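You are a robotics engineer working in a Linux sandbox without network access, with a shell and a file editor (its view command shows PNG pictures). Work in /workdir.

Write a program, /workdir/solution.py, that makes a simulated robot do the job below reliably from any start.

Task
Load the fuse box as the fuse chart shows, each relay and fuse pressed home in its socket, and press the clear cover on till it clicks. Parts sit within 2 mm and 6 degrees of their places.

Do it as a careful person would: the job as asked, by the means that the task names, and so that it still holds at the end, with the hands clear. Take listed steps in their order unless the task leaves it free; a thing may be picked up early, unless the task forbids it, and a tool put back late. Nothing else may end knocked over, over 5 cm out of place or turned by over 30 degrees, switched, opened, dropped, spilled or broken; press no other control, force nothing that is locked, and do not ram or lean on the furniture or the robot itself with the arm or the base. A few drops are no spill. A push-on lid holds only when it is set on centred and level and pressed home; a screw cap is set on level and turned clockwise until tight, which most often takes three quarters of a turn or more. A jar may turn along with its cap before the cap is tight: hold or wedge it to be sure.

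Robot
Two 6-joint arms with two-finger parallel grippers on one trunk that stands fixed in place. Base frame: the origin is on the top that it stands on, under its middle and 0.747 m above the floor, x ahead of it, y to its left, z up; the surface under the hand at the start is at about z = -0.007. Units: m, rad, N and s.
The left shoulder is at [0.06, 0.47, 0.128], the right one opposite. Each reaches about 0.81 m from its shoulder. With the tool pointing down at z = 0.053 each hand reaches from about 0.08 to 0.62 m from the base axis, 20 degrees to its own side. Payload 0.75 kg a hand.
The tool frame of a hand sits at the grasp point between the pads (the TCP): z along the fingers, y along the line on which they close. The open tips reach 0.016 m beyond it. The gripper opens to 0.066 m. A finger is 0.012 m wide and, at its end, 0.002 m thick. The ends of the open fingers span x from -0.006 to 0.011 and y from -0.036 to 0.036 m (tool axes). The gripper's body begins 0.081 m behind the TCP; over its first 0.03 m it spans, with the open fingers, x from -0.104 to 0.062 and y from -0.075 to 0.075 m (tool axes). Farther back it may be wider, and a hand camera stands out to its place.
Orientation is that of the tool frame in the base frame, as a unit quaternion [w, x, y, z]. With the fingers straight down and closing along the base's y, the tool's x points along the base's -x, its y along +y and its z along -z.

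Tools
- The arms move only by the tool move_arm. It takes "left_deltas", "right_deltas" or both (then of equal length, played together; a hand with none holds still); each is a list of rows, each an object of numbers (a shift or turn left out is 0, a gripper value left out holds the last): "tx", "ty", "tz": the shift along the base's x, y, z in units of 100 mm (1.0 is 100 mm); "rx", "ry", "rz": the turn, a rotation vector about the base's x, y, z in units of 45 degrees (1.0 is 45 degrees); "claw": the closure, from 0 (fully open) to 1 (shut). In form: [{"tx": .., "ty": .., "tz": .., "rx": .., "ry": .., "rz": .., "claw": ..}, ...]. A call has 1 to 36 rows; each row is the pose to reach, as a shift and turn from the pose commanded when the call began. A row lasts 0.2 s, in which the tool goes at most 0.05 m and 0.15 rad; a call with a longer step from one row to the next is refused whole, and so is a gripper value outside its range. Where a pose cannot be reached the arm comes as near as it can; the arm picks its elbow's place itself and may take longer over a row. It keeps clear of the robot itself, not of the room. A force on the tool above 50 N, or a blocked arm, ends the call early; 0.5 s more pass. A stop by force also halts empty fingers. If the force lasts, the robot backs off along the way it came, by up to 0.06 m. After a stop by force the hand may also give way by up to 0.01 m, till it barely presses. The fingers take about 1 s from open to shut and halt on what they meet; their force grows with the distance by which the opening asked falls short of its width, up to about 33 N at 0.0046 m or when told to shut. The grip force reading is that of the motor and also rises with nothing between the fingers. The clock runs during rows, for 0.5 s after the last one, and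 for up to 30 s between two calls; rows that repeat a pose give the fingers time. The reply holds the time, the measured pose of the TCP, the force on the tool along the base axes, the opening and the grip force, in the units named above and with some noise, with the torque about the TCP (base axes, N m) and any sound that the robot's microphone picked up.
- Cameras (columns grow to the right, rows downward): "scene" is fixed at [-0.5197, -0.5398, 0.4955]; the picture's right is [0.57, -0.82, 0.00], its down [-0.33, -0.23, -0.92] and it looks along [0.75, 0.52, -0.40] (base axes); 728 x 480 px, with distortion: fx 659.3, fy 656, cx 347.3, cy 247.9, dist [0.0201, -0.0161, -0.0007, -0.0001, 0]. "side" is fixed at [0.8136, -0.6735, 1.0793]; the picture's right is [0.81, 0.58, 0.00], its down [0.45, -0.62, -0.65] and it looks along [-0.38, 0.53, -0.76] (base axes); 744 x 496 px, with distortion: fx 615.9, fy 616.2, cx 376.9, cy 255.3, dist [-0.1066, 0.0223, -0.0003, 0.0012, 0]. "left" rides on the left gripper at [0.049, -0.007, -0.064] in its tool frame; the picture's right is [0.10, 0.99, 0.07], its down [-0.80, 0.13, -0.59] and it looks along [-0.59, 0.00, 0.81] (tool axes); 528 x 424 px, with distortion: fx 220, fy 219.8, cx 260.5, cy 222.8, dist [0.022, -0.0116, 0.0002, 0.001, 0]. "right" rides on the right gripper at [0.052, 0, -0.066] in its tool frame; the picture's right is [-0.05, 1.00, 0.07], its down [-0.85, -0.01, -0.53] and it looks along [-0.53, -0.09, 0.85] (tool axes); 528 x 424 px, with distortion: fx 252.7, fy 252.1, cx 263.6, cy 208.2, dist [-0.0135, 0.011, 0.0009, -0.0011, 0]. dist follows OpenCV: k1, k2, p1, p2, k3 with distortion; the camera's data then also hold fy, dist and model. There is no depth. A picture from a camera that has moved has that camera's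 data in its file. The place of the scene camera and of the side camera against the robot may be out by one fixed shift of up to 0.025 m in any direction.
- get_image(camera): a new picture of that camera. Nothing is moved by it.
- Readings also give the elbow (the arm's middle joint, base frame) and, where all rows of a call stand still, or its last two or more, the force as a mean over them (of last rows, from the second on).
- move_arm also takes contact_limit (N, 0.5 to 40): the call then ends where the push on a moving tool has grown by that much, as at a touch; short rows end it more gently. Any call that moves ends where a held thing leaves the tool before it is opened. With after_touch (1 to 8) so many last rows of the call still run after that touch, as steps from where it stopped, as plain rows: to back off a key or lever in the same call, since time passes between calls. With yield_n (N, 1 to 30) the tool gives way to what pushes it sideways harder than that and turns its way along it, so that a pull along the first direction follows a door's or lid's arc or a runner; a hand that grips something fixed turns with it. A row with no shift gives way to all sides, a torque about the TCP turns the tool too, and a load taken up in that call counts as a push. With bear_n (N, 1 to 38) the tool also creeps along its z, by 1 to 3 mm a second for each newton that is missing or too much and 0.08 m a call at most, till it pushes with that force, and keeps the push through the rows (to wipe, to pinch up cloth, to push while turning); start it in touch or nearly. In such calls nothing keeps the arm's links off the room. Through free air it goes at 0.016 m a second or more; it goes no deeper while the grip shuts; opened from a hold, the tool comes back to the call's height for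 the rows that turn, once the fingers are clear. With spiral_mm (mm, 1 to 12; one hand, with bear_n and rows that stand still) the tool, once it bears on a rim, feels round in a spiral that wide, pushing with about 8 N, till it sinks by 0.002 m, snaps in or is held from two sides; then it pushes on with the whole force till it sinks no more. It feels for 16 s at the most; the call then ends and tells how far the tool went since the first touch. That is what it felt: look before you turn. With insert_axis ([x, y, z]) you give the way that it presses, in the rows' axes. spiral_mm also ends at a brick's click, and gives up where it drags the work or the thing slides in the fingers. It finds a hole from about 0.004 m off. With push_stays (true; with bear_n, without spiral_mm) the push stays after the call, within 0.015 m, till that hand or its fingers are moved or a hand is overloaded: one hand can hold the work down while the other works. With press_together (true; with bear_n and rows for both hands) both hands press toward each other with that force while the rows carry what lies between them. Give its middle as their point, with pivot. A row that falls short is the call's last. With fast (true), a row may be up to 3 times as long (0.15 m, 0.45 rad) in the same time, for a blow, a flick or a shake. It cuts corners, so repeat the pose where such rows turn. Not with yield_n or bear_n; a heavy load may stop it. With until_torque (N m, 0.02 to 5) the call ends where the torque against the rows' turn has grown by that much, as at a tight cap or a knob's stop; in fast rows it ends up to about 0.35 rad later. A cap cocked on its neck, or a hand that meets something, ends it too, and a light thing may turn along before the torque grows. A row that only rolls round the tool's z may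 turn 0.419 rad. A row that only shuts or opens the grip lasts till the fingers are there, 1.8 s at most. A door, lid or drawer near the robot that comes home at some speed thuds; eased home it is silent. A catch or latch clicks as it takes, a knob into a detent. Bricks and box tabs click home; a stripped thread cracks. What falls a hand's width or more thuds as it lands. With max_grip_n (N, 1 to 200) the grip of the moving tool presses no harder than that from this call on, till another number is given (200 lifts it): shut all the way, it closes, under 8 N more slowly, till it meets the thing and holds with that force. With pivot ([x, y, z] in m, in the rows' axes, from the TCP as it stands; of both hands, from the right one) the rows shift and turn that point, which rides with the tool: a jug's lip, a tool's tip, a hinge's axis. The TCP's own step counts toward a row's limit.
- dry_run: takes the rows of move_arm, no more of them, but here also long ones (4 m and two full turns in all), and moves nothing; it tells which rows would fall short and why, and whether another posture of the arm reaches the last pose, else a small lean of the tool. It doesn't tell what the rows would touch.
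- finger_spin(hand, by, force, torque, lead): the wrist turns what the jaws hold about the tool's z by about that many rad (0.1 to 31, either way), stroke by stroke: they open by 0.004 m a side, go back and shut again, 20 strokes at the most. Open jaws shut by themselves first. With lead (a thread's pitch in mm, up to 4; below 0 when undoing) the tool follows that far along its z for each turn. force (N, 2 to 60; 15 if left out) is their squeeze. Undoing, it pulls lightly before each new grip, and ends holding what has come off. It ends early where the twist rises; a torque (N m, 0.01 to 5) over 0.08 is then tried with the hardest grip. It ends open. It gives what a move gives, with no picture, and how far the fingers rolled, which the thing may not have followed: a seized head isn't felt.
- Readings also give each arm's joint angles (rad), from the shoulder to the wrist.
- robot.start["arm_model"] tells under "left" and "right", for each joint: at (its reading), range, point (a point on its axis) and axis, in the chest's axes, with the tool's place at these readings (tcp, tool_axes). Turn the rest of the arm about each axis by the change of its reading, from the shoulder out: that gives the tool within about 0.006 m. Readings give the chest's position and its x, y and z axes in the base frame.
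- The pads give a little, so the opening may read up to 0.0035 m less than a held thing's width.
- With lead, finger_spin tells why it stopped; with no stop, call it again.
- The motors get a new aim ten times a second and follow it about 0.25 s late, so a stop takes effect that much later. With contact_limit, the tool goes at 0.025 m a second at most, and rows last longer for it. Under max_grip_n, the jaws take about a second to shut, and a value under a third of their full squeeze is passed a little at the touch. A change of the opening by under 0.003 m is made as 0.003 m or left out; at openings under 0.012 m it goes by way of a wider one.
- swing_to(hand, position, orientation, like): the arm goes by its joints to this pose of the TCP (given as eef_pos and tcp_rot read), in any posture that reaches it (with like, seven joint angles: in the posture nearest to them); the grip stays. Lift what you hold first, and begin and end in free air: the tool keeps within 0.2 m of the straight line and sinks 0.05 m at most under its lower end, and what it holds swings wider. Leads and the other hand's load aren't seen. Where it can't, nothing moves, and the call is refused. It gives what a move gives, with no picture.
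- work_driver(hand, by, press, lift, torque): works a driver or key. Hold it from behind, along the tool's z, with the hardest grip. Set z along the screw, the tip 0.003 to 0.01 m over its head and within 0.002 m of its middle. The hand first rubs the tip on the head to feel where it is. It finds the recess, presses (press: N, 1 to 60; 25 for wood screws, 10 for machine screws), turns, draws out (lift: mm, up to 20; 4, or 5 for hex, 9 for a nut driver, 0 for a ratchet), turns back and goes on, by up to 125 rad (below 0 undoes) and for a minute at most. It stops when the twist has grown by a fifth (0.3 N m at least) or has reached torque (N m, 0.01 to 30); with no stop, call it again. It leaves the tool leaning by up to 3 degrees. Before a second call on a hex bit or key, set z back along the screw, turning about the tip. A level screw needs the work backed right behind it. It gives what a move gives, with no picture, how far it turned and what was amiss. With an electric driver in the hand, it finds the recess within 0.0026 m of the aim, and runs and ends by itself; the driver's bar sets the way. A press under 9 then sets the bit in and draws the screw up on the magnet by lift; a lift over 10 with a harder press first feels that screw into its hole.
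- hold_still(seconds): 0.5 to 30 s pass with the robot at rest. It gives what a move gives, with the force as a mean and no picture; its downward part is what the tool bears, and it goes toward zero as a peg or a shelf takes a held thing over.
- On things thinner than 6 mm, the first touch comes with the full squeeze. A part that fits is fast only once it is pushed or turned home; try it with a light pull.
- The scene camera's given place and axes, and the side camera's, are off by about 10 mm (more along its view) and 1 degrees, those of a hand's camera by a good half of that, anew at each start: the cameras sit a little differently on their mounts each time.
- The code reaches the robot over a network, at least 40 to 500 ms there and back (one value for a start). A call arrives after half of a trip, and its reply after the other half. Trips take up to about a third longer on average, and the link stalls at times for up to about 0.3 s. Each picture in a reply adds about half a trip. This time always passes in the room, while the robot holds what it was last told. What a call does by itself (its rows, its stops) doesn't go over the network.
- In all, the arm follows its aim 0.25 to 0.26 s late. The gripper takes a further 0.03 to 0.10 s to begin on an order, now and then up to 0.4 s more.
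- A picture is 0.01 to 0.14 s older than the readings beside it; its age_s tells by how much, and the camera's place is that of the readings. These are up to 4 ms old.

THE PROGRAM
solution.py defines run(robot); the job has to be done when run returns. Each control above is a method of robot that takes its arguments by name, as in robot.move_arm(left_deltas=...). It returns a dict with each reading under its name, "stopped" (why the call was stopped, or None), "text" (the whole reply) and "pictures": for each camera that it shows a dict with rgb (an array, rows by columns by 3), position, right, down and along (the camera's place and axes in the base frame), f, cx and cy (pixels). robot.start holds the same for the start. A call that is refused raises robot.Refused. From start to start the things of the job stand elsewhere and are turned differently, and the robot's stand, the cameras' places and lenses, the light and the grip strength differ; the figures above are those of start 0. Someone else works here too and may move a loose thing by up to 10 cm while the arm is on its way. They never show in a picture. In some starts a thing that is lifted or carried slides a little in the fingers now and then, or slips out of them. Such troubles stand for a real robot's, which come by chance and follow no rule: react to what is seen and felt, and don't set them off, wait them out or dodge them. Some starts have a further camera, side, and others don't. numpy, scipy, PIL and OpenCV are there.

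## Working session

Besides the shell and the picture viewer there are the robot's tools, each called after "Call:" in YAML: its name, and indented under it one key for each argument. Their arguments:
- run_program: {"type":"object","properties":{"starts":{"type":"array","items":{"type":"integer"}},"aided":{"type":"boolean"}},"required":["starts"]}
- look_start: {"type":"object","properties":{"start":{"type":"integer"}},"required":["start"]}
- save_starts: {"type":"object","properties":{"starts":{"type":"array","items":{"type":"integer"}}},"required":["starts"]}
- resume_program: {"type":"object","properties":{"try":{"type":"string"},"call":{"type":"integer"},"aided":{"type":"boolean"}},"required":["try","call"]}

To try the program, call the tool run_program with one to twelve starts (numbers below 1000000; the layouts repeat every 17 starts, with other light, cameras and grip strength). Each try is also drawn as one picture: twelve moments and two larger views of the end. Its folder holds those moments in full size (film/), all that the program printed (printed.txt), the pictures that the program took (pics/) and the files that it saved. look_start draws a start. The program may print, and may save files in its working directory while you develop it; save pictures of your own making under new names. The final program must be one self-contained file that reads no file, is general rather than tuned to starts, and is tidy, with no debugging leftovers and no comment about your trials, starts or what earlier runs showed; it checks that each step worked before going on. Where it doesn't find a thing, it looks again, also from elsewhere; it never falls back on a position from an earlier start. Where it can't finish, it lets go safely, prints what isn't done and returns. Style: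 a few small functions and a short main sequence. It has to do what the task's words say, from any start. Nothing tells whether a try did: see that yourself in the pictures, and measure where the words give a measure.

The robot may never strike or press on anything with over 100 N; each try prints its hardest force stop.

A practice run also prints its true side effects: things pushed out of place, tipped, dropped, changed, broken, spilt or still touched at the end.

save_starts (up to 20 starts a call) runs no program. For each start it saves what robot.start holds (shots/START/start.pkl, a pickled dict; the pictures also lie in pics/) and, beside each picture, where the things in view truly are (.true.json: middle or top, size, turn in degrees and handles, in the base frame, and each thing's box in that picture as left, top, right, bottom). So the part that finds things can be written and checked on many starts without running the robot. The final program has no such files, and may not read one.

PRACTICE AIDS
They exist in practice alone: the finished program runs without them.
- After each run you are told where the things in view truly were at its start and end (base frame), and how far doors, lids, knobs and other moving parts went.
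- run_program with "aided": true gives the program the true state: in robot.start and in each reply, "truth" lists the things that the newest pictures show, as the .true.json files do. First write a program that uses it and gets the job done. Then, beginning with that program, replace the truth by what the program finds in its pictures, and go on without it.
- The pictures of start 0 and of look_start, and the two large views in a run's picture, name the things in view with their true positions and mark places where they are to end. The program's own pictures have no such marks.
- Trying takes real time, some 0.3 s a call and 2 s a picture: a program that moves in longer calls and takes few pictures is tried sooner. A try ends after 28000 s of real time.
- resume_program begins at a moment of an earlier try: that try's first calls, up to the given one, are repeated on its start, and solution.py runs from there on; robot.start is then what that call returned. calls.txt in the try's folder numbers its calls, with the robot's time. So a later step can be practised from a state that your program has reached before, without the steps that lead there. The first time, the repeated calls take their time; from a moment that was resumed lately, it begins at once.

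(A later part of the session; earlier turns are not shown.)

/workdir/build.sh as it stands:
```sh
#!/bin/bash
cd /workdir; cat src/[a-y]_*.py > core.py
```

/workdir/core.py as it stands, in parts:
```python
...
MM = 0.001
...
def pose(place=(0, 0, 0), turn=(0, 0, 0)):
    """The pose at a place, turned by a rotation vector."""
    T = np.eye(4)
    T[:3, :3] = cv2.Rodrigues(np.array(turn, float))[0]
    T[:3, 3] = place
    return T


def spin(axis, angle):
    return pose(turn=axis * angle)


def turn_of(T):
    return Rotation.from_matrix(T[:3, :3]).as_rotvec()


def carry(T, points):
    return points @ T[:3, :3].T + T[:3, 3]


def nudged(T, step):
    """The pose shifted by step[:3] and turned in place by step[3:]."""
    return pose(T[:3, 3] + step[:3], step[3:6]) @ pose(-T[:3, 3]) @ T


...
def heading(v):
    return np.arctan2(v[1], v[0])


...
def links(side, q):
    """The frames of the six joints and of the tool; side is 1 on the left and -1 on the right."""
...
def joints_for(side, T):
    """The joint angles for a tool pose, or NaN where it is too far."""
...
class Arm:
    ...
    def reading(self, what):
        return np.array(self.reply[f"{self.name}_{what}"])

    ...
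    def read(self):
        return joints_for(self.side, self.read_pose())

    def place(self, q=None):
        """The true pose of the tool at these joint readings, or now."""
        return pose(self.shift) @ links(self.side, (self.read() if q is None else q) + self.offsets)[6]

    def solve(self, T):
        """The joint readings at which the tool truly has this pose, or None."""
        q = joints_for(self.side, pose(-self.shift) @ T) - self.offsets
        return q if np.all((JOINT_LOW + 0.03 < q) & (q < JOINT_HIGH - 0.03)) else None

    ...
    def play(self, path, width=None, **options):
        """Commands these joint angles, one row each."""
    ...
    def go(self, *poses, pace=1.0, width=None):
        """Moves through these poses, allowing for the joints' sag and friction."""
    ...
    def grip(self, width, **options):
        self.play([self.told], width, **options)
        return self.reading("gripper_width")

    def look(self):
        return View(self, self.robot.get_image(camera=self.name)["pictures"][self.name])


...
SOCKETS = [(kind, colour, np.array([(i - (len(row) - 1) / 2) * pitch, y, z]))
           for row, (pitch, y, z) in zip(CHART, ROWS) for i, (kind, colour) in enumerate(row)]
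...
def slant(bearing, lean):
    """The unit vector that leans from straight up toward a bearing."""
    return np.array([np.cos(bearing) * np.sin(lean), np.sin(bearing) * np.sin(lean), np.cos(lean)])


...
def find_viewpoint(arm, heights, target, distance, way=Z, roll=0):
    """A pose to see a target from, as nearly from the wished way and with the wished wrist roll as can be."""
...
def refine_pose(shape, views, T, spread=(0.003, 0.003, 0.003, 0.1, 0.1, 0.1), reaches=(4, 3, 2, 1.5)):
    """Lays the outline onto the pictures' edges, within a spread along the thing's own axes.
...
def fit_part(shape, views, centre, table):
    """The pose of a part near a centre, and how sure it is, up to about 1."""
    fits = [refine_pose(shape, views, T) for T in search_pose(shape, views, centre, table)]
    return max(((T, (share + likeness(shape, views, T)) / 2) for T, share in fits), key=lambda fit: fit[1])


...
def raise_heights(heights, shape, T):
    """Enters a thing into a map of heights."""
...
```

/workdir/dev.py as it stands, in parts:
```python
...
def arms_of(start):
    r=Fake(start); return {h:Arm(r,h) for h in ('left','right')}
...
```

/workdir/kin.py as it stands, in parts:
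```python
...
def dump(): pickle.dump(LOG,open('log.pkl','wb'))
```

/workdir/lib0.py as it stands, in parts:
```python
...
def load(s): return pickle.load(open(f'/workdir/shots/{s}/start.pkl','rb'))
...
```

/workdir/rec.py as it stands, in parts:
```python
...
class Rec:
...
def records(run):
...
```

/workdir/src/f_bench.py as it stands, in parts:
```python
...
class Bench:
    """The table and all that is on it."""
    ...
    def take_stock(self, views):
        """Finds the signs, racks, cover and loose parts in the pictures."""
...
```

```bash
cd /workdir && cat src/e_parts.py src/f_bench.py
```

```text
# ---------------------------------------------------------------- colours

LABELS = ["hidden", "other", "table", "tint", "black", "grey", "white", "red", "orange", "yellow", "green", "blue"]
LABEL = {name: number for number, name in enumerate(LABELS)} | {"tan": LABELS.index("yellow")}


def hue_of(rgb):
    """Hue in degrees, saturation and brightness."""
    r, g, b = np.moveaxis(rgb, -1, 0)
    x, y, value = r - (g + b) / 2, 0.866 * (g - b), np.maximum(np.maximum(r, g), b)
    return np.degrees(np.arctan2(y, x)), np.hypot(x, y) / (value + 15), value


def unhidden(view):
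    """The pixels that the hand's own fingers leave free."""
    free, tool = np.ones(view.rgb.shape[:2], np.uint8), view.arm.place(view.q)
    for side in (-1, 1):
        blade = [finger_point(side, view.width, *p) for p in product((0, 0.03, 0.07), (0, 1), (0, 1))]
        for points in (blade, blade[4:] + [(0.033, side * 0.15, -0.04), (-0.03, side * 0.15, -0.06)]):
            cv2.fillConvexPoly(free, cv2.convexHull(np.int32(view.pixels(carry(tool, np.array(points))))), 0)
    return cv2.erode(free, np.ones((7, 7))) > 0


def colours_at(views, points):
    """The colours that the pictures show at these points."""
    return np.vstack([sample(v.rgb, v.pixels(points[None]))[sample(np.uint8(unhidden(v)), v.pixels(points[None])) > 0]
                      * v.arm.gain for v in views])


def balance_colours(arm, views, box, scale):
    """Sets the camera's gain by the sockets' grey, and notes the table's colour."""
    tops = np.array([middle + X * x for _, _, middle in SOCKETS[:5] for x in (-6, 0, 6)]) * MM * scale
    arm.gain = np.float32(arm.gain * (145, 148, 155) / np.median(colours_at(views, carry(box, tops)), 0))
    around = colours_at(views, lattice((0.1, -0.4, box[2, 3]), (0.45, 0.4, box[2, 3]), 0.01))
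    arm.table = np.median(around[(around[:, 1] > 1.15 * around[:, 0]) & (around[:, 1] > 95)], 0)


def labels_of(view):
    """Names the colour of each pixel."""
    if view.labels is None:
        hue, strength, value = hue_of(view.rgb * view.arm.gain)
        table_hue, table_strength, table_value = hue_of(view.arm.table)
        greenish = abs(hue % 360 - table_hue % 360) < 30
        tests = {"hidden": ~unhidden(view),
                 "black": (value < 42) | (value < 112) & (strength * (value + 15) < 16),
                 "red": (strength > 0.3) & (-25 < hue) & (hue <= 10),
                 "orange": (strength > 0.3) & (10 < hue) & (hue <= 28),
                 "yellow": (strength > 0.22) & (28 < hue) & (hue < 75),
                 "blue": (strength > 0.27) & (-160 < hue) & (hue < -115),
                 "green": (abs(hue - 138) < 22) & (strength * value > table_strength * table_value + 24),
                 "tint": greenish & (value < 0.7 * table_value),
                 "table": greenish & (strength > 0.62 * table_strength),
                 "white": (strength > 0.03) & (abs(hue - 40) < 60),
                 "grey": strength < 0.16}
        view.labels = np.select(list(tests.values()), [LABEL[name] for name in tests], LABEL["other"]).astype(np.uint8)
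    return view.labels


def labels_at(view, points):
    return sample(labels_of(view), view.pixels(points), cv2.INTER_NEAREST)


# ---------------------------------------------------------------- things in pictures

def worth(rest=-1, **scores):
    """What each colour counts where a block should show."""
    return np.array([({"hidden": 0} | scores).get(name, rest) for name in LABELS], np.float32)


class Shape:
    """A thing as upright blocks, each given by x, y, foot, width, depth and height in mm, and by its colours."""

    def __init__(self, blocks, scale):
        numbers = np.array([block[:6] for block in blocks]) * MM * scale
        self.halves, self.worths = numbers[:, 3:] / 2, np.array([block[6] for block in blocks])
        self.middles = numbers[:, :3] + self.halves * Z
        self.corners = self.middles[:, None] + self.halves[:, None] * list(product((-1, 1), repeat=3))
        self.alike = np.all(self.worths[:, None] == self.worths, 2)
        self.patches, self.edges = ([np.array(c) for c in zip(*rows)] for rows in (self.list_patches(), self.list_edges()))

    def list_patches(self):
        """Small pieces of the outer surface: middle, normal times area, and block."""
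        for (block, half), axis, s in product(enumerate(self.halves), np.eye(3), (-1, 1)):
            counts = np.where(axis, 1, np.ceil(half * 5.5 / self.halves.max())).astype(int)
            area = 4 * half.prod() / (half @ axis) / counts.prod()
            for index in np.ndindex(*counts * (half[axis == 0].min() > MM / 2)):
                middle = self.middles[block] + half * ((2 * np.array(index) + 1) / counts - 1 + s * axis)
                if not np.all(abs(middle + s * axis * 1e-5 - self.middles) < self.halves, 1).any():
                    yield middle, s * axis * area, block

    def list_edges(self):
        """Points on the edges, with the way along, the way outward and the block."""
        for (block, half), k, a, b in product(enumerate(self.halves), range(3), (-1, 1), (-1, 1)):
            along, u, v = np.roll(np.eye(3), -k, 0)
            count = int(half[k] * 16 / self.halves.max())
            for t in (np.arange(count) - (count - 1) / 2) * 1.5 / max(count, 1):
                yield self.middles[block] + half * (a * u + b * v + t * along), along, a * u + b * v, block

    def likeness(self, views, turns, places):
        """How well the pictures' colours suit each of many poses, about 1 for the right one."""
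        points, normals, blocks = self.patches
        points, normals = points @ turns.transpose(0, 2, 1) + places[:, None], normals @ turns.transpose(0, 2, 1)
        total = 0
        for view in views:
            area = np.maximum(normals @ unit(view.T[:3, 3] - places[0]), 0)
            total = total + (area * self.worths[blocks, labels_at(view, points)]).sum(1)
        return total / len(views) / (0.33 * norm(self.patches[1], axis=1).sum())

    def outline(self, view, T):
        """The edge points that stand against another colour in this picture, the ways along and outward."""
        points, along, outward, blocks = self.edges
        to_eye = unit(carry(inv(T), view.T[:3, 3]) - points)[:, None] + 1e-9
        ends = (self.middles + self.halves * [[[[-1]]], [[[1]]]] - (points + outward * 0.1 * MM)[:, None]) / to_eye
        enter, leave = ends.min(0).max(2), ends.max(0).min(2)
        keep = ~np.any((enter < leave) & ((leave > 0) | self.alike[blocks]), 1)
        keep &= labels_at(view, carry(T, points)[None])[0] != LABEL["hidden"]
        return carry(T, points[keep]), along[keep] @ T[:3, :3].T, outward[keep] @ T[:3, :3].T


class Part(Shape):
    """A relay or fuse: x across its width, z toward its head, the origin where the blades begin."""

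    def __init__(self, kind, colour, scale):
        (w, t, h), own, length = BODY[kind], LABELS[LABEL[colour]], BLADE[kind][2]
        if kind in ("power", "micro"):
            dark, metal = worth(black=1, tint=0.3, yellow=0), worth(yellow=2, orange=1, **{own: 0})
            can = dark if own == "black" else worth(grey=1, other=0, white=-0.5, black=-0.3, yellow=-0.3)
            blocks = [(0, 0, 0, w, t, 2.4, dark), (0, 0, 2.4, w - 0.6, t - 0.6, h - 2.4, can)]
        else:
            plastic, metal = worth(grey=-0.5, white=-0.5, **{own: 1}), worth(grey=1, white=0.3, other=0, **{own: 0})
            blocks = [(0, 0, 0, w - 1.2, t - 1.2, h - 2, plastic), (0, 0, h - 2, w, t, 2, plastic)]
        super().__init__(blocks + [(x, y, -length, *BLADE[kind], metal) for x, y in BLADE_PLACES[kind]], scale)
        self.kind, self.colour, self.T, self.seated = kind, colour, None, False
        self.size, self.blade = np.array(BODY[kind]) * MM * scale, length * MM * scale
        self.centre = Z * self.size[2] / 2


LYING = spin(X, np.pi / 2)


def search_pose(shape, views, centre, table):
    """Climbs from many poses around a centre toward the ones that suit the colours best."""
    random = np.random.default_rng(0)
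    rests = [(LYING, 12), (spin(X, 0.9), 8), (spin(Y, np.pi / 2), 6), (np.eye(4), 4), (DOWN, 4)]
    turns = np.array([(spin(Z, a) @ rest)[:3, :3] for rest, n in rests for a in np.arange(n) * (2 if n > 4 else 1) * np.pi / n])
    centres, n = np.tile(centre, (len(turns), 1)), 10
    corners = lattice(-shape.size / 2, shape.size / 2, 1)
    for step in np.geomspace(1, 0.12, 14):
        noise = random.normal(size=(len(turns) * n, 6)) * step * (np.arange(len(turns) * n) % n > 0)[:, None]
        turns = Rotation.from_rotvec(noise[:, 3:] * (0.1, 0.1, 0.2)).as_matrix() @ np.repeat(turns, n, 0)
        centres = np.repeat(centres, n, 0) + noise[:, :3] * shape.size[0] * 0.1
        centres[:, 2] = np.maximum(centres[:, 2], table - MM - (turns[:, 2] @ corners.T).min(1))
        score = shape.likeness(views, turns, centres - turns @ shape.centre) - 0.06 * np.arccos(abs(turns[:, 2, 1]) * 0.9999)
        best = score.reshape(-1, n).argmax(1) + np.arange(0, len(turns), n)
        best = best[np.argsort(-score[best])][:max(4, int(len(best) * 0.8))]
        turns, centres = turns[best], centres[best]
    return [pose(c - R @ shape.centre, turn_of(R)) for R, c in zip(turns, centres)]


def refine_pose(shape, views, T, spread=(0.003, 0.003, 0.003, 0.1, 0.1, 0.1), reaches=(4, 3, 2, 1.5)):
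    """Lays the outline onto the pictures' edges, within a spread along the thing's own axes.

    Gives the pose and the share of the outline that is found.
    """
    x = np.zeros(6)
    for reach in reaches:
        now, found, count = T @ pose(x[:3], x[3:]), [], 0
        for view in views:
            points, along, outward = shape.outline(view, now)
            if len(points):
                uv, normal, contrast = edges_near(view, np.float32(view.rgb), points, along, outward, reach)
                found.append((view, *(a[contrast > 8] for a in (carry(inv(now), points), uv, normal))))
                count += len(points)

        def misses(x):
            moved = T @ pose(x[:3], x[3:])
            return np.concatenate([x[:0]] + [((v.pixels(carry(moved, p)) - uv) * n).sum(1) for v, p, uv, n in found])
        soft = reach / 4
        x = least_squares(lambda x: np.r_[np.arcsinh(misses(x) / soft) * soft, x / spread], x, x_scale=spread, max_nfev=8).x
    return T @ pose(x[:3], x[3:]), np.sum(abs(misses(x)) < 0.7) / max(count, 20)


def likeness(shape, views, T):
    return shape.likeness(views, T[None, :3, :3], T[None, :3, 3])[0]


def fit_part(shape, views, centre, table):
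    """The pose of a part near a centre, and how sure it is, up to about 1."""
    fits = [refine_pose(shape, views, T) for T in search_pose(shape, views, centre, table)]
    return max(((T, (share + likeness(shape, views, T)) / 2) for T, share in fits), key=lambda fit: fit[1])


# ---------------------------------------------------------------- what stands where

COVER, HANDLE = (212, 136, 53), (52, 12, 25)
RACKS = [((214, 164), [("power", 60 * i, 56) for i in (-1, 0, 1)] + [("micro", 30 * i, 6) for i in (-1, 1)]
          + [("large", 42 * i, -41) for i in range(-2, 3)]),
         ((216, 71), [("small", 34 * (i - 2.5), 3) for i in range(6)])]


def votes(views, z):
    """For each colour, a map of the share of the pictures that show it at this height."""
    tally, cells = np.zeros((len(LABELS), *CELLS), np.float32), np.indices(CELLS)
    for view in views:
        warp = view.K @ inv(view.T)[:3] @ [[0, CELL, CORNER[0]], [CELL, 0, CORNER[1]], [0, 0, z], [0, 0, 1]]
        labels = cv2.warpPerspective(labels_of(view), warp, CELLS[::-1], flags=cv2.WARP_INVERSE_MAP)
        slope = ((GRID - view.T[:2, 3])**2).sum(2) / (view.T[2, 3] - z)**2
        ahead = warp[2, 0] * cells[1] + warp[2, 1] * cells[0] + warp[2, 2] > 0
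        tally[labels, *cells] += ahead / (1 + slope)**3
    return dict(zip(LABELS[1:], tally[1:] / (tally[1:].sum(0) + 0.05)))


def best_views(views, point, count=6):
    """The nearest and steepest pictures that show a point."""
    showing = [v for v in views if labels_at(v, point + lattice((-.015, -.015, 0), (.015, .015, 0), 1)[None]).all()]
    return sorted(showing, key=lambda v: norm((v.T[:3, 3] - point) * (2, 2, 1)))[:count]


def find_slab(evidence, size, z):
    """The level pose at which a rectangle covers most of a map."""
    best = (-np.inf, None)
    for angle in np.radians(np.arange(0, 180, 3)):
        patch = np.zeros((81, 81), np.float32)
        corners = carry(spin(Z, angle), lattice(-size / 2, size / 2, 1))[:, 1::-1] / CELL / 2 + 40
        cv2.fillConvexPoly(patch, cv2.convexHull(np.int32(corners * 16)), 1, shift=4)
        _, cover, _, at = cv2.minMaxLoc(cv2.filter2D(np.float32(evidence[::2, ::2]), -1, patch / patch.sum()))
        if cover > best[0]:
            best = cover, pose((*GRID[2 * at[1], 2 * at[0]], z), Z * angle)
    return best[1]


def raise_heights(heights, shape, T):
    """Enters a thing into a map of heights."""
    for corners in carry(T, shape.corners):
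        patch = np.zeros(CELLS, np.uint8)
        cv2.fillConvexPoly(patch, cv2.convexHull(np.int32((corners[:, :2] - CORNER)[:, ::-1] / CELL * 16)), 1, shift=4)
        np.maximum(heights, corners[:, 2].max(), out=heights, where=patch > 0)
    return heights


def robot_heights():
    """The arms' bases and the camera's pole."""
    off = abs(abs(GRID - (0.06, 0)) - (0, 0.47))
    base, pole = norm(off, axis=2), norm(np.maximum(GRID, (0, -1)), axis=2)
    return np.select([pole < 0.035, pole < 0.058, base < 0.075, (off.max(2) < 0.1) & (off.sum(2) < 0.145), off.max(2) < 0.11],
                     [0.5, 0.07, 0.2, 0.022, 0.002], -1)


class Bench:
    """The table and all that is on it."""

    def __init__(self, arms, box, scale):
        self.arms, self.box, self.scale, self.table = arms, box, scale, box[2, 3]
        self.parts = [Part(kind, colour, scale) for kind, colour, _ in SOCKETS]
        self.body = Shape([(0, 0, 0, 216, 140, 31, worth()), (0, 0, 0, 248, 26, 5, worth())]
                          + [(x, y, 0, *SOCKET_TOP[kind], z, worth()) for kind, _, (x, y, z) in SOCKETS], scale)
        self.cover = Shape([(0, 0, 0, *COVER, worth(0, tint=1, table=-1)), (0, 0, COVER[2], *HANDLE, worth(black=1))], scale)

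    def level(self):
        return np.full(CELLS, self.table, np.float32)

    def take_stock(self, views):
        """Finds the signs, racks, cover and loose parts in the pictures."""
        floor = votes(views, self.table)
        self.bare = floor["table"] + floor["tint"] > 0.4
        box = raise_heights(self.level(), self.body, self.box)
        slab = find_slab((floor["tint"] - 3 * floor["table"]) * (box == box.min()), np.array(COVER) * MM * self.scale, self.table)
        self.cover.T = self.settle(self.cover, views, slab)
        self.fixed = np.max([box, robot_heights(), self.sign_heights(floor)], 0)
        white = votes(views, self.table + 0.01)
        white = np.where(self.fixed > self.table + 0.02, -1, white["white"] + white["grey"] - 2 * white["table"])
        for size, sockets in RACKS:
            rack = raise_heights(self.level(), *self.find_rack(views, white, size, sockets))
            white[rack > rack.min()], self.fixed = -1, np.maximum(self.fixed, rack)
        self.find_parts(views)

    def settle(self, shape, views, T):
        """Refines the pose of a big thing that stands level."""
        near = best_views(views, T[:3, 3], 8)
        return refine_pose(shape, near, T, (0.02, 0.02, 1e-4, 1e-3, 1e-3, 0.1), (8, 5, 3, 2))[0]

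    def sign_heights(self, floor):
        """The signs lean back from where the table is last seen."""
        seen = ndimage.binary_opening(floor["table"] + floor["tint"] > 0.3, np.ones((3, 3)))
        pieces, _ = ndimage.label(ndimage.binary_opening(~seen & (GRID[..., 0] > 0.36), np.ones((25, 25))))
        sign = np.isin(pieces, pieces[-1]) & (pieces > 0)
        rise = np.minimum(np.cumsum(np.maximum.accumulate(sign), 0) * CELL * 1.9, 0.32)
        return self.table + ndimage.maximum_filter1d(rise, 9, 1)

    def find_rack(self, views, white, size, sockets):
        shape = Shape([(0, 0, 0, *size, 10, worth())]
                      + [(x, y, 10, *SOCKET_TOP[kind], BLADE[kind][2] + 1.5, worth()) for kind, x, y in sockets], self.scale)
        T = self.settle(shape, views, find_slab(white, shape.halves[0] * 2, self.table))
        slots = np.array([(x + a, y + b, BLADE[kind][2] + 11.5) for kind, x, y in sockets for a, b in BLADE_PLACES[kind]])
        near = best_views(views, T[:3, 3])
        return shape, min(T, T @ spin(Z, np.pi), key=lambda T: colours_at(near, carry(T, slots * MM * self.scale)).mean())

    def spots(self, levels, colour):
        """Where a part of this colour may be."""
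        maps = np.array([ndimage.uniform_filter(level[colour], 7 if colour in ("black", "grey") else 4)
                         for level in levels.values()])
        evidence = maps.max(0) * (raise_heights(self.fixed.copy(), self.cover, self.cover.T) < self.table + 0.028)
        if colour in ("black", "grey"):
            evidence *= ndimage.maximum_filter(np.max([level["yellow"] for level in levels.values()], 0), 25) > 0.35
        evidence = ndimage.gaussian_filter(evidence, 2)
        for _ in range(12):
            i, j = np.unravel_index(evidence.argmax(), CELLS)
            if evidence[i, j] > 0.15:
                around = maps[:, i - 8:i + 9, j - 8:j + 9]
                yield np.r_[GRID[i, j], list(levels)[(around**3).sum((1, 2)).argmax()]]
            evidence[norm(GRID - GRID[i, j], axis=2) < 0.02] = 0

    def find_parts(self, views):
        """Gives each loose part the best fit that no surer one overlaps."""
        loose = [part for part in self.parts if not part.seated]
        levels = {z: votes(views, z) for z in self.table + np.array([4, 13, 22, 32]) * MM}
        fits = [(*fit_part(part, best_views(views, spot), spot, self.table), part)
                for part in {(p.kind, LABEL[p.colour]): p for p in loose}.values()
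                for spot in self.spots(levels, LABELS[LABEL[part.colour]]) if best_views(views, spot)]
        for part in loose:
            part.T = None
        for T, sure, like in sorted(fits, key=lambda fit: -fit[1]):
            unfound = [p for p in loose if p.T is None and (p.kind, LABEL[p.colour]) == (like.kind, LABEL[like.colour])]
            apart = all(norm(carry(p.T, p.centre) - carry(T, like.centre)) > 0.35 * (p.size[0] + like.size[0])
                        for p in loose if p.T is not None)
            if sure > 0.35 and unfound and apart:
                unfound[0].T = T
                unfound[0].sure = sure  # DEV
            elif apart and sure > 0.3: print('  spare', like.kind, like.colour, round(sure, 2), T[:3, 3].round(3))  # DEV
```

```bash
cd /workdir && cat solution.py dev.py prep.py t.py rec.py
```

```text
import sys; sys.path.insert(0,'/workdir')
from core import *
from rec import Rec
def park(a): a.go(pose((0.27,0.47*a.side,0.2))@DOWN)
H=unseen_heights()
def survey(a):
    for x,y,az,el in ((.13,.07,0,0),(.29,.07,0,0),(.47,.07,0,0),(.47,.23,0,0),(.29,.23,0,0),(.13,.23,0,0),(.2,.38,-.6,.25),(.3,.42,0,0),(.47,.39,0,0)):
        yield find_viewpoint(a,H,np.array([x,y*a.side,0]),.27,slant(az*a.side,el))
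def cal(a,t):
    out=heading(t-shoulder(a.side))
    for az,el,d,yaw in ((0,0,.2,-140),(180,35,.24,-90),(90,30,.24,-50),(0,15,.22,0),(180,45,.26,0),(-90,30,.24,20),(0,0,.2,70),(180,30,.3,110),(0,0,.24,140)):
        az,el,yaw=np.radians([az,el,yaw]); yield find_viewpoint(a,H,t,d,slant(out+az,el),yaw)
def run(robot):
    robot=Rec(robot); arms=[Arm(robot,h) for h in ('left','right')]
    park(arms[1]); box=None
    for a in arms:
        V=[]
        for T in survey(a): a.go(T); V.append(a.look())
        if box is None:
            a.go(find_viewpoint(a,H,np.array([.3,0,0]),.33,Z,1)); B,pts=search_box(a.look()); print(len(pts)); box=pose(B[:3,3]*(1,1,0),Z*heading(B[:,0]))
        for T in cal(a,box[:3,3]+Z*.04): a.go(T); a.look()
        park(a)
"offline helpers"
import sys; sys.path.insert(0,'/workdir')
from core import *
import core, lib0, pickle, time
from lib0 import save, up, grid, truth
np.set_printoptions(precision=4,suppress=True,linewidth=170)
class Fake:
    def __init__(s,start): s.start=start
def arms_of(start):
    r=Fake(start); return {h:Arm(r,h) for h in ('left','right')}
from rec import records
def replay(run):
    "arms, views, truth of a recorded run"
    V=[]; tr={}
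    for name,kw,r in records(run):
        if name=='start': A=arms_of(r); st=r
        if not isinstance(r,dict): continue
        if name=='get_image':
            if kw['camera'] in A: V.append(View(A[kw['camera']],r['pictures'][kw['camera']]))
        elif 'left_eef_pos' in r:
            for a in A.values(): a.reply=r
    return A,V
NAMES=[k+' '+c for k,c,_ in SOCKETS]
def true_parts(st,B):
    tr=truth(st%17); b=[t for t in tr if t['name']=='fuse box'][0]
    G=B@inv(pose(b['centre'][:2]+[b['foot_top_z'][0]],Z*np.radians(b['yaw'])))
    return [(t['name'].split()[0],carry(G,np.array(t['centre'])),t['yaw'],t['tilt']) for t in tr if t is not b]
PAL=np.array([(0,0,0),(255,0,255),(70,120,90),(20,70,50),(40,40,40),(170,180,210),(255,245,220),(255,0,0),(255,130,0),(255,255,0),(0,255,0),(0,80,255)],np.uint8)
def crop(v,shape,T,n=100,k=3,lab=False):
    u=v.pixels(carry(T,shape.centre*.5)); src=PAL[labels_of(v)] if lab else lib0.gam(v.rgb,.8)
    im=up(cv2.getRectSubPix(src,(n,n),tuple(np.clip(u,0,np.array(v.size)-1))),k)
    for p in v.pixels(shape.outline(v,T)[0]): cv2.circle(im,tuple(np.int32(((p-u+n/2)*k-.5).round())),1 if k>3.5 else 0,(255,0,255),-1)
    return im
def mosaic(V,P,cos=.6):
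    I=[]
    for v in V:
        c=sample(v.rgb,v.pixels(P))*v.arm.gain; c[(labels_at(v,P)==0)|(unit(v.T[:3,3]-P)[...,2]<cos)]=np.nan; I.append(c)
    I=np.sort(np.array(I),0); n=np.isfinite(I).sum(0)
    return np.clip(np.nan_to_num(np.take_along_axis(I,(n//2)[None],0)[0]),0,255).astype(np.uint8)
def plane(T,hx,hy,z,res):
    x,y=np.meshgrid(np.arange(-hx,hx,res),np.arange(hy,-hy,-res)); return carry(T,np.dstack([x,y,0*x+z]))
def ticks(im,step):
    im=im.copy(); h,w=im.shape[:2]
    for x in np.arange(w/2%step,w,step):
        for y in np.arange(h/2%step,h,step): im[int(y),int(x)]=(255,0,0)
    cv2.circle(im,(w//2,h//2),3,(255,0,0)); return im
from dev import *
for st in (1,2,5,6,7,8,9,11,12,15):
    A,V=replay('008_start%d'%st)
    B,pts=search_box(V[9]); V=[v for v in V if np.isfinite(v.q).all()]
    B=pose(B[:3,3]*(1,1,0),Z*heading(B[:,0]))
    B,s=calibrate(list(A.values()),V,B); print(st,B[:3,3],round(s*248,1),truth(st)[0]['size'][0],truth(st)[0]['centre'],truth(st)[0]['foot_top_z'])
    for a in A.values(): calibrate_roll(a,[v for v in V if v.arm is a]); balance_colours(a,[v for v in V if v.arm is a],B,s)
    pickle.dump((A,V,B,s),open('/tmp/s%d.pkl'%st,'wb'))
from dev import *
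ims=[];bad=[]
for st in map(int,sys.argv[1:]):
    A,V,B,s=pickle.load(open('/tmp/s%d.pkl'%st,'rb')); t=time.time()
    b=Bench(list(A.values()),B,s); b.take_stock(V); P=true_parts(st,B); out=[]
    H=raise_heights(b.fixed.copy(),b.cover,b.cover.T)
    for p in b.parts:
        if p.T is None: out.append('MISSING %s %s'%(p.kind,p.colour)); continue
        raise_heights(H,p,p.T); c=carry(p.T,Z*(p.size[2]-p.blade)/2); k,ct,yaw,tilt=min(P,key=lambda t:norm(t[1]-c))
        e=np.degrees(np.arccos(slant(np.radians(yaw-90),np.radians(tilt))@p.T[:3,2]))
        if norm(ct-c)>.007 or e>7 or k!=p.kind or p.sure<.6:
            out.append('%s %s %.2f %.0fmm %.0fdeg'%(p.kind,p.colour,p.sure,norm(ct-c)*1e3,e)); bad.append(crop(best_views(V,c)[0],p,p.T,50,4))
    print(st,round(time.time()-t,1),out)
    m=mosaic(V,np.dstack([GRID,np.full(CELLS,B[2,3]+.01)])); lv=np.digitize(H-B[2,3],[.003,.015,.035,.06,.1,.2]).astype(np.uint8); m[cv2.dilate(lv,np.ones((2,2)))>lv]=(255,0,255); ims.append(up(m[480:50:-1,650:50:-1],1.1))
save('a'+sys.argv[1],grid(ims+[grid(bad[:6],3)],3))
import pickle, time, numpy as np, cv2
class Rec:
    "records every call and reply"
    def __init__(s,robot): s._r=robot; s.start=robot.start; s.Refused=robot.Refused; s.f=open('rec.pkl','wb'); s.n=0; s._w('start',{},robot.start); s.last=robot.start
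    def _w(s,name,kw,r):
        if isinstance(r,dict): r={**r,'pictures':{c:{**p,'rgb':cv2.imencode('.png',p['rgb'])[1]} for c,p in r.get('pictures',{}).items()}}
        pickle.dump((name,kw,r),s.f); s.f.flush()
    def __getattr__(s,name):
        def f(**kw):
            s.n+=1
            try: r=getattr(s._r,name)(**kw)
            except s.Refused as e: s._w(name,kw,str(e)); raise
            s._w(name,kw,r); s.last=r; return r
        return f
def records(run):
    import glob
    f=open(sorted(glob.glob(f'/workdir/runs/{run}*/rec.pkl'))[0],'rb')
    while True:
        try: name,kw,r=pickle.load(f)
        except Exception: return
        if isinstance(r,dict):
            for p in r['pictures'].values(): p['rgb']=cv2.imdecode(p['rgb'],1)
        yield name,kw,r
```

View /workdir/start0/pics/000_side.png

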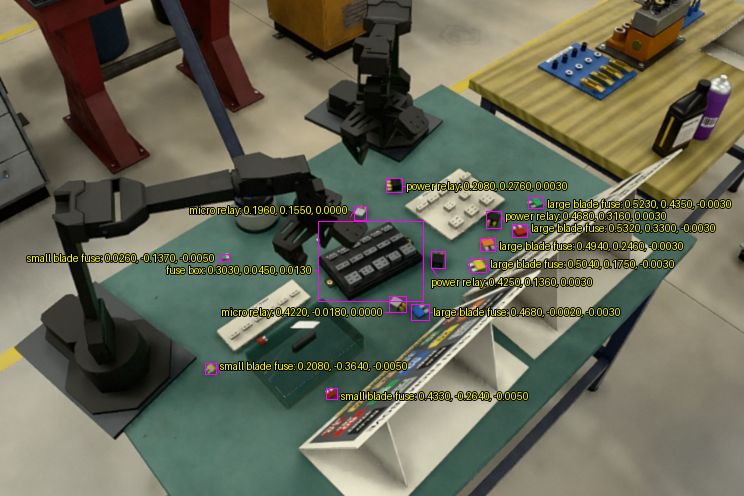

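View /workdir/v/a8.png

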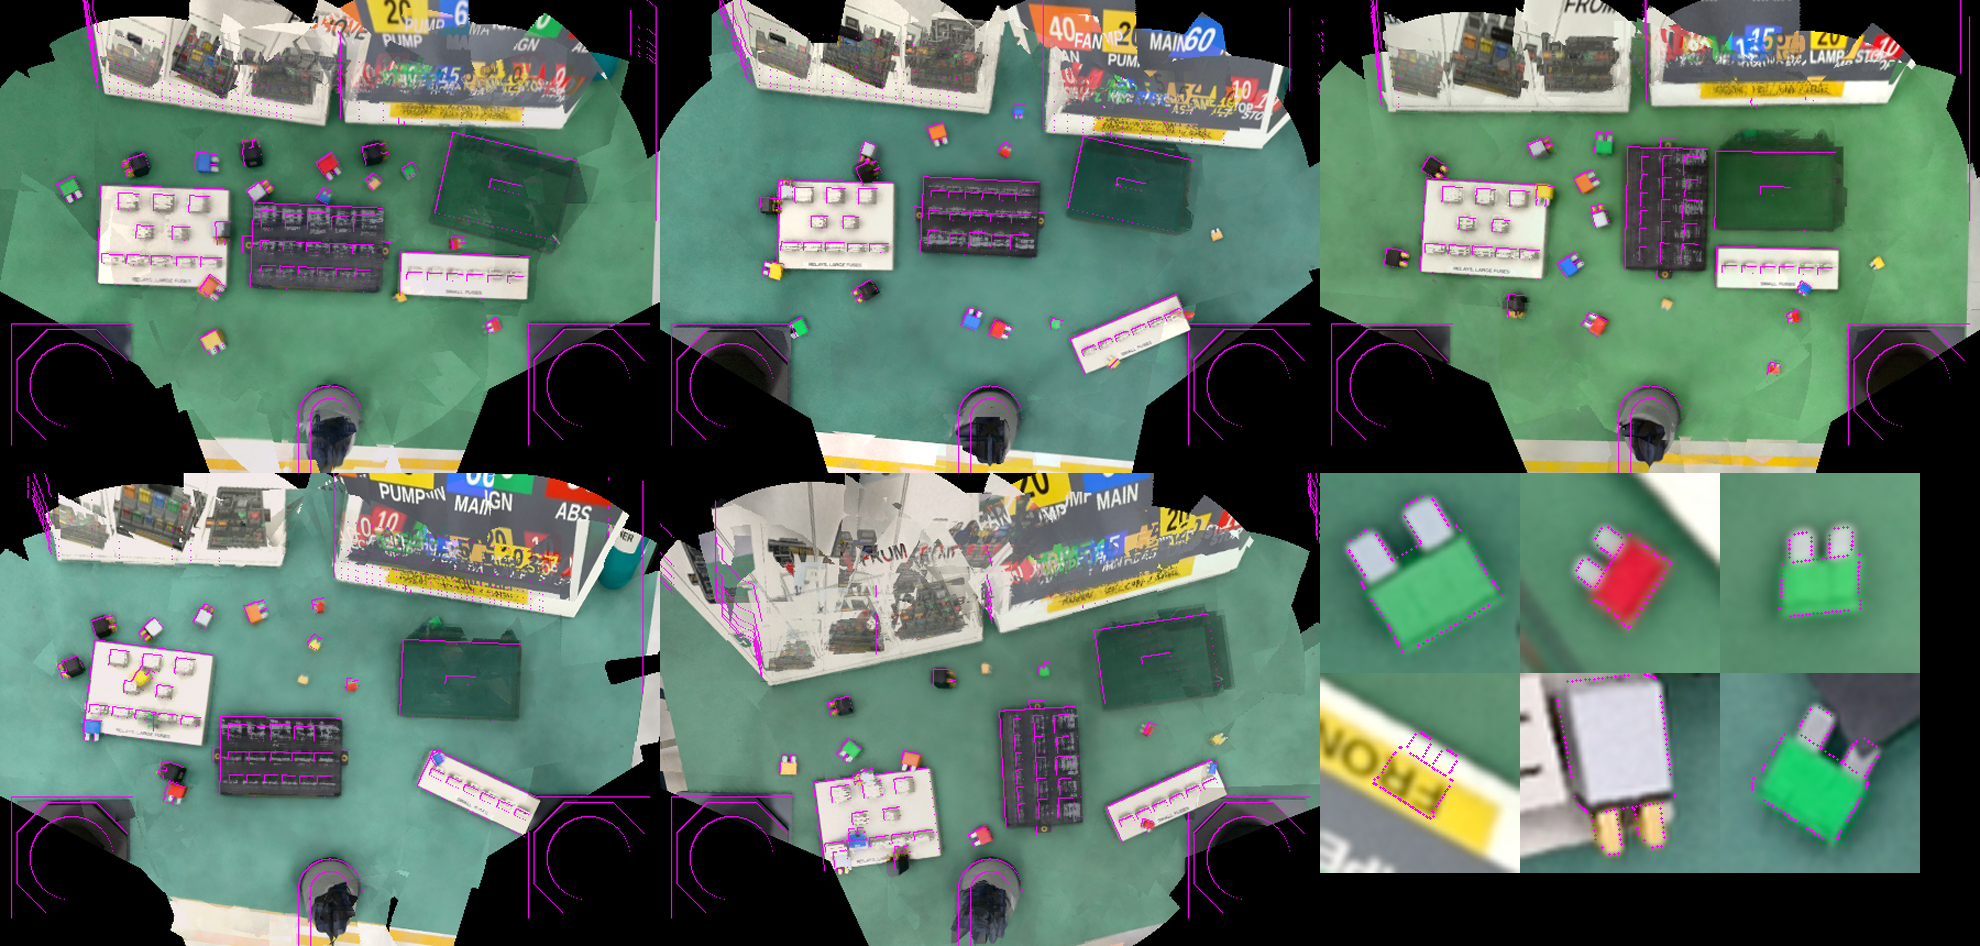

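```bash
cd /workdir && ls runs && ls runs/008_start1 && tail -5 runs/008_start1/calls.txt && cat lib0.py
```

```text
002_start0
003_start0
003_start1
003_start7
004_start7
005_start0
005_start1
006_start0
007_start0
007_start1
008_start1
008_start11
008_start12
008_start13
008_start15
008_start2
008_start4
008_start5
008_start6
008_start7
008_start8
008_start9
calls.txt
film
film.png
pics
printed.txt
rec.pkl
solution.py
73 95.1 s move_arm
74 95.2 s get_image
75 97.3 s move_arm
76 97.4 s get_image
77 103.3 s move_arm
import pickle, json, glob, numpy as np, cv2
def load(s): return pickle.load(open(f'/workdir/shots/{s}/start.pkl','rb'))
def truth(s):
    out={}
    for f in glob.glob(f'/workdir/shots/{s}/pics/*.true.json'):
        for t in json.load(open(f))['things']:
            out[(t['name'],tuple(t.get('centre',t.get('top',[]))))]=t
    return list(out.values())
def save(n,rgb): cv2.imwrite('/workdir/v/'+n+'.png',np.ascontiguousarray(rgb[...,::-1]) if rgb.ndim==3 else rgb)
def up(im,k): return cv2.resize(im,None,fx=k,fy=k,interpolation=cv2.INTER_CUBIC)
def grid(ims,n):
    h=max(i.shape[0] for i in ims); w=max(i.shape[1] for i in ims)
    r=(len(ims)+n-1)//n
    G=np.zeros((r*h,n*w,3),np.uint8)
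    for k,i in enumerate(ims):
        if i.ndim==2: i=np.dstack([i]*3)
        G[k//n*h:k//n*h+i.shape[0],k%n*w:k%n*w+i.shape[1]]=i
    return G
def log(n): return pickle.load(open(glob.glob(f'/workdir/runs/{n}/log.pkl')[0],'rb'))
def gam(i,g=.6): return (255*(i/255.)**g).astype(np.uint8)
```

```bash
cd /workdir && export OMP_NUM_THREADS=1 && sed -i "/print('  spare'/d" src/f_bench.py && ./build.sh && cat >> dev.py <<'EOF'
def told_of(run,upto=10**9):
    "commanded joint angles at the end of a recorded run"
    for n,(name,kw,r) in enumerate(records(run)):
        if n>upto: break
        if name=='start': A=arms_of(r); T={h:links(a.side,a.told)[6] for h,a in A.items()}
        if name=='move_arm':
            for h in A:
                if h+'_deltas' in kw:
                    d=kw[h+'_deltas'][-1]; T[h]=nudged(T[h],np.r_[[d[k]/10 for k in('tx','ty','tz')],[d[k]*np.pi/4 for k in ('rx','ry','rz')]])
    return {h:joints_for(A[h].side,T[h]) for h in A}
EOF
cat > mk.py <<'EOF'
from dev import *
for st in map(int,sys.argv[1:]):
    A,V,B,s=pickle.load(open('/tmp/s%d.pkl'%st,'rb'))
    b=Bench(list(A.values()),B,s); b.take_stock(V)
    for h,q in told_of('008_start%d/../008_start%d/'%(st,st)).items(): A[h].told=q
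    print(st,B[:3,3],np.degrees(heading(B[:,0])),s)
    for i,p in enumerate(b.parts):
        if p.T is not None: print(i,p.kind,p.colour,p.T[:3,3],round(np.degrees(heading(p.T[:,2]))),p.T[2,:3].round(2),round(p.sure,2))
    pickle.dump(b,open('/workdir/b%d.pkl'%st,'wb'))
EOF
sed -i "s#f=open(sorted(glob.glob(f'/workdir/runs/{run}\*/rec.pkl'))\[0\],'rb')#f=open((glob.glob(f'/workdir/runs/{run}/rec.pkl') or sorted(glob.glob(f'/workdir/runs/{run}*/rec.pkl')))[0],'rb')#" rec.py; sed -i "s#'008_start%d/../008_start%d/'%(st,st)#'008_start%d'%st#" mk.py; ls /tmp/s*.pkl; python mk.py 2 8
```

```text
/tmp/s1.pkl
/tmp/s11.pkl
/tmp/s12.pkl
/tmp/s15.pkl
/tmp/s2.pkl
/tmp/s5.pkl
/tmp/s6.pkl
/tmp/s7.pkl
/tmp/s8.pkl
/tmp/s9.pkl
2 [ 0.2973  0.0262 -0.0029] -85.47109354748046 0.9450582097055371
0 power black [0.4435 0.3324 0.0085] -83 [-0.01  1.   -0.01] 0.84
1 micro grey [0.3087 0.4266 0.0036] 170 [-0.06  1.    0.07] 0.58
2 power black [0.2597 0.3177 0.0178] 66 [0. 1. 0.] 0.75
3 micro grey [0.3894 0.4503 0.0038] -65 [-0.    0.99  0.1 ] 0.43
4 power black [0.4289 0.1022 0.0089] 172 [0.08 1.   0.01] 0.68
5 large orange [0.4312 0.0389 0.0023] -20 [-0.    1.    0.01] 0.85
6 large yellow [0.2251 0.2043 0.0036] -21 [ 0.03  1.   -0.03] 0.83
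7 large blue [0.5198 0.3065 0.0021] 44 [-0.01  1.   -0.03] 0.74
8 large green [0.2029 0.268  0.0035] 20 [-0.04  1.   -0.  ] 0.7
9 large red [0.5204 0.0561 0.0033] 150 [0.01 1.   0.05] 0.69
10 small red [ 0.4097 -0.0839  0.0003] 155 [ 0.02  1.   -0.08] 0.81
11 small green [ 0.1692 -0.1516 -0.0007] 143 [-0.21  0.97  0.08] 0.7
12 small blue [ 0.4623 -0.0335  0.0017] 63 [0.14 0.99 0.11] 0.83
13 small tan [ 0.5316 -0.2638  0.0167] 179 [ 0.05  0.97 -0.24] 0.64
14 small yellow [ 0.5153 -0.219   0.0151] 8 [-0.23  0.83  0.51] 0.64
15 small red [ 0.1201 -0.2857 -0.0027] -48 [ 0.08  1.   -0.02] 0.55
8 [ 0.3102  0.0246 -0.0029] -92.43187749834009 1.0773608384030964
0 power black [0.4557 0.3605 0.0089] -70 [-0.01  1.   -0.01] 0.83
1 micro grey [0.4184 0.1199 0.0059] 126 [-0.04  1.   -0.01] 0.77
2 power black [0.4908 0.1437 0.0095] -172 [0.   1.   0.03] 0.82
3 micro grey [0.3274 0.1943 0.0157] 1 [-0.02  1.    0.02] 0.75
4 power black [ 0.4836 -0.0902  0.0092] 105 [0.   1.   0.03] 0.8
5 large orange [0.2335 0.208  0.0133] 55 [ 0.    1.   -0.01] 0.82
6 large yellow [0.1315 0.2117 0.0029] 28 [ 0.01  1.   -0.  ] 0.84
7 large blue [0.4656 0.2203 0.0023] 86 [0.01 1.   0.  ] 0.84
8 large green [0.4106 0.4701 0.0026] 28 [-0.05  1.   -0.01] 0.43
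9 large red [ 0.4533 -0.0019  0.003 ] 34 [0.02 1.   0.03] 0.85
10 small red [ 0.3189 -0.237   0.0005] 96 [0.   1.   0.06] 0.79
11 small green [ 0.447  -0.1478  0.0009] 33 [0.14 0.98 0.15] 0.72
12 small blue [0.4076 0.0076 0.0005] 152 [-0.04  1.   -0.08] 0.85
13 small tan [ 0.4334 -0.077   0.001 ] -137 [-0.04  1.   -0.01] 0.85
14 small yellow [ 0.5418 -0.1348  0.0147] -5 [-0.1   0.91  0.39] 0.71
15 small red [ 0.1655 -0.2934  0.    ] -68 [ 0.03  1.   -0.04] 0.67
```

```bash
cd /workdir && cat > ex.py <<'EOF'
"experiment helpers"
import sys; sys.path.insert(0,'/workdir')
from dev import *
from rec import Rec
def attach(robot,f):
    b=pickle.load(open(f,'rb')); r=Rec(robot)
    for a in b.arms:
        a.robot=r
        if 'left_eef_pos' in robot.start: a.reply=robot.start
    return b,r
def keep(b,name='state.pkl'):
    r=b.arms[0].robot
    for a in b.arms: a.robot=None
    pickle.dump(b,open(name,'wb'))
    for a in b.arms: a.robot=r
    print('kept',name,'after',r.n,'calls')
def heights_of(b):
    H=raise_heights(b.fixed.copy(),b.cover,b.cover.T)
    for p in b.parts:
        if p.T is not None: raise_heights(H,p,p.T)
    return H
def grasp(p,a=np.pi/4,low=0.7*MM,foot=1.5*MM):
    z=-(np.cos(a)*Z+np.sin(a)*Y); x=np.cos(a)*Y-np.sin(a)*Z; G=np.eye(4); G[:3,:3]=np.column_stack([x,np.cross(z,x),z])
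    G[1,3]=max(-p.size[1]/2+low,-0.0075)-(G[:3,:3]@[-.0015,0,.015])[1]; G[2,3]=foot-(G[:3,:3]@[.0085,0,.015])[2]
    return G
def seat(b,i): return b.box@pose(SOCKETS[i][2]*MM*b.scale)@spin(Z,np.pi)
def hone(a,T,n=3,tol=.5*MM):
    q=a.solve(T)
    for _ in range(n):
        e=norm((a.place()-T)[:3,3]); print('  off',((a.place()-T)[:3,3]*1e3).round(1))
        if e<tol: break
        a.play([a.told+(q-a.read())]*2)
def show(a,ref,tag=''):
    print(tag,((inv(ref)@a.place()@a.held)[:3,3]*1e3).round(1),np.degrees(turn_of(inv(ref)@a.place()@a.held)).round(1),'F',(a.reading('contact_force')@ref[:3,:3]).round(1),'w',a.reading('gripper_width'),[l for l in a.reply['text'].split('\n') if 'ound' in l or 'click' in l])
def pick(b,a,p,G):
    H=heights_of(b); c=carry(p.T,p.centre); V=[]; hd=heading(p.T[:,2])
    for way in (slant(hd+1.2,.5),slant(hd-1.2,.5)):
        a.go(find_viewpoint(a,H,c,.15,way)); V.append(a.look())
    T,sure=fit_part(p,V,c,b.table)
    if T[2,1]<0: T=T@spin(Z,np.pi)
    print('fit',sure,((T-p.T)[:3,3]*1e3).round(1),T[2,:3],(T[2,3]-b.table-p.size[1]/2)*1e3); p.T=T
    W=p.T@G; w=p.size[0]+.012
    a.go(pose(Z*.06)@W,pose(Z*.02)@W,width=w); a.go(pose(Z*.003)@W,pace=.2); hone(a,pose(Z*.002)@W,2); a.look(); hone(a,W); a.look()
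    print('F',a.reading('contact_force'),'width',a.grip(0),p.size[0],a.reading('gripper_force')); a.held=inv(a.place())@p.T; a.look()
    a.go(pose(Z*.08)@W,pace=.5); v=a.look()
    T,share=refine_pose(p,[v],a.place(v.q)@a.held,(.002,.0005,.002,.1,.1,.02)); D=inv(a.place(v.q)@a.held)@T
    print('in hand',share,(D[:3,3]*1e3).round(1),np.degrees(turn_of(D)).round(1)); a.held=inv(a.place(v.q))@T
EOF
cat > solution.py <<'EOF'
import sys; sys.path.insert(0,'/workdir')
from ex import *
def run(robot):
    b,r=attach(robot,'/workdir/b8.pkl'); a,o=b.arms; i=7; p=b.parts[i]
    pick(b,a,p,grasp(p,foot=.004))
    S=seat(b,i); at=lambda z: S@pose(Z*(p.blade+z))@inv(a.held)
    a.go(pose(Z*.04)@a.place(),at(.06),at(.015)); hone(a,at(.005)); show(a,S); a.look()
    T=find_viewpoint(o,heights_of(b),S[:3,3],.2,slant(heading(b.box[:,0])+.3,.9)); o.go(pose(Z*.1)@T,T); o.look(); keep(b)
    print(r.last.get('truth'))
EOF
```

```text
(no output)
```

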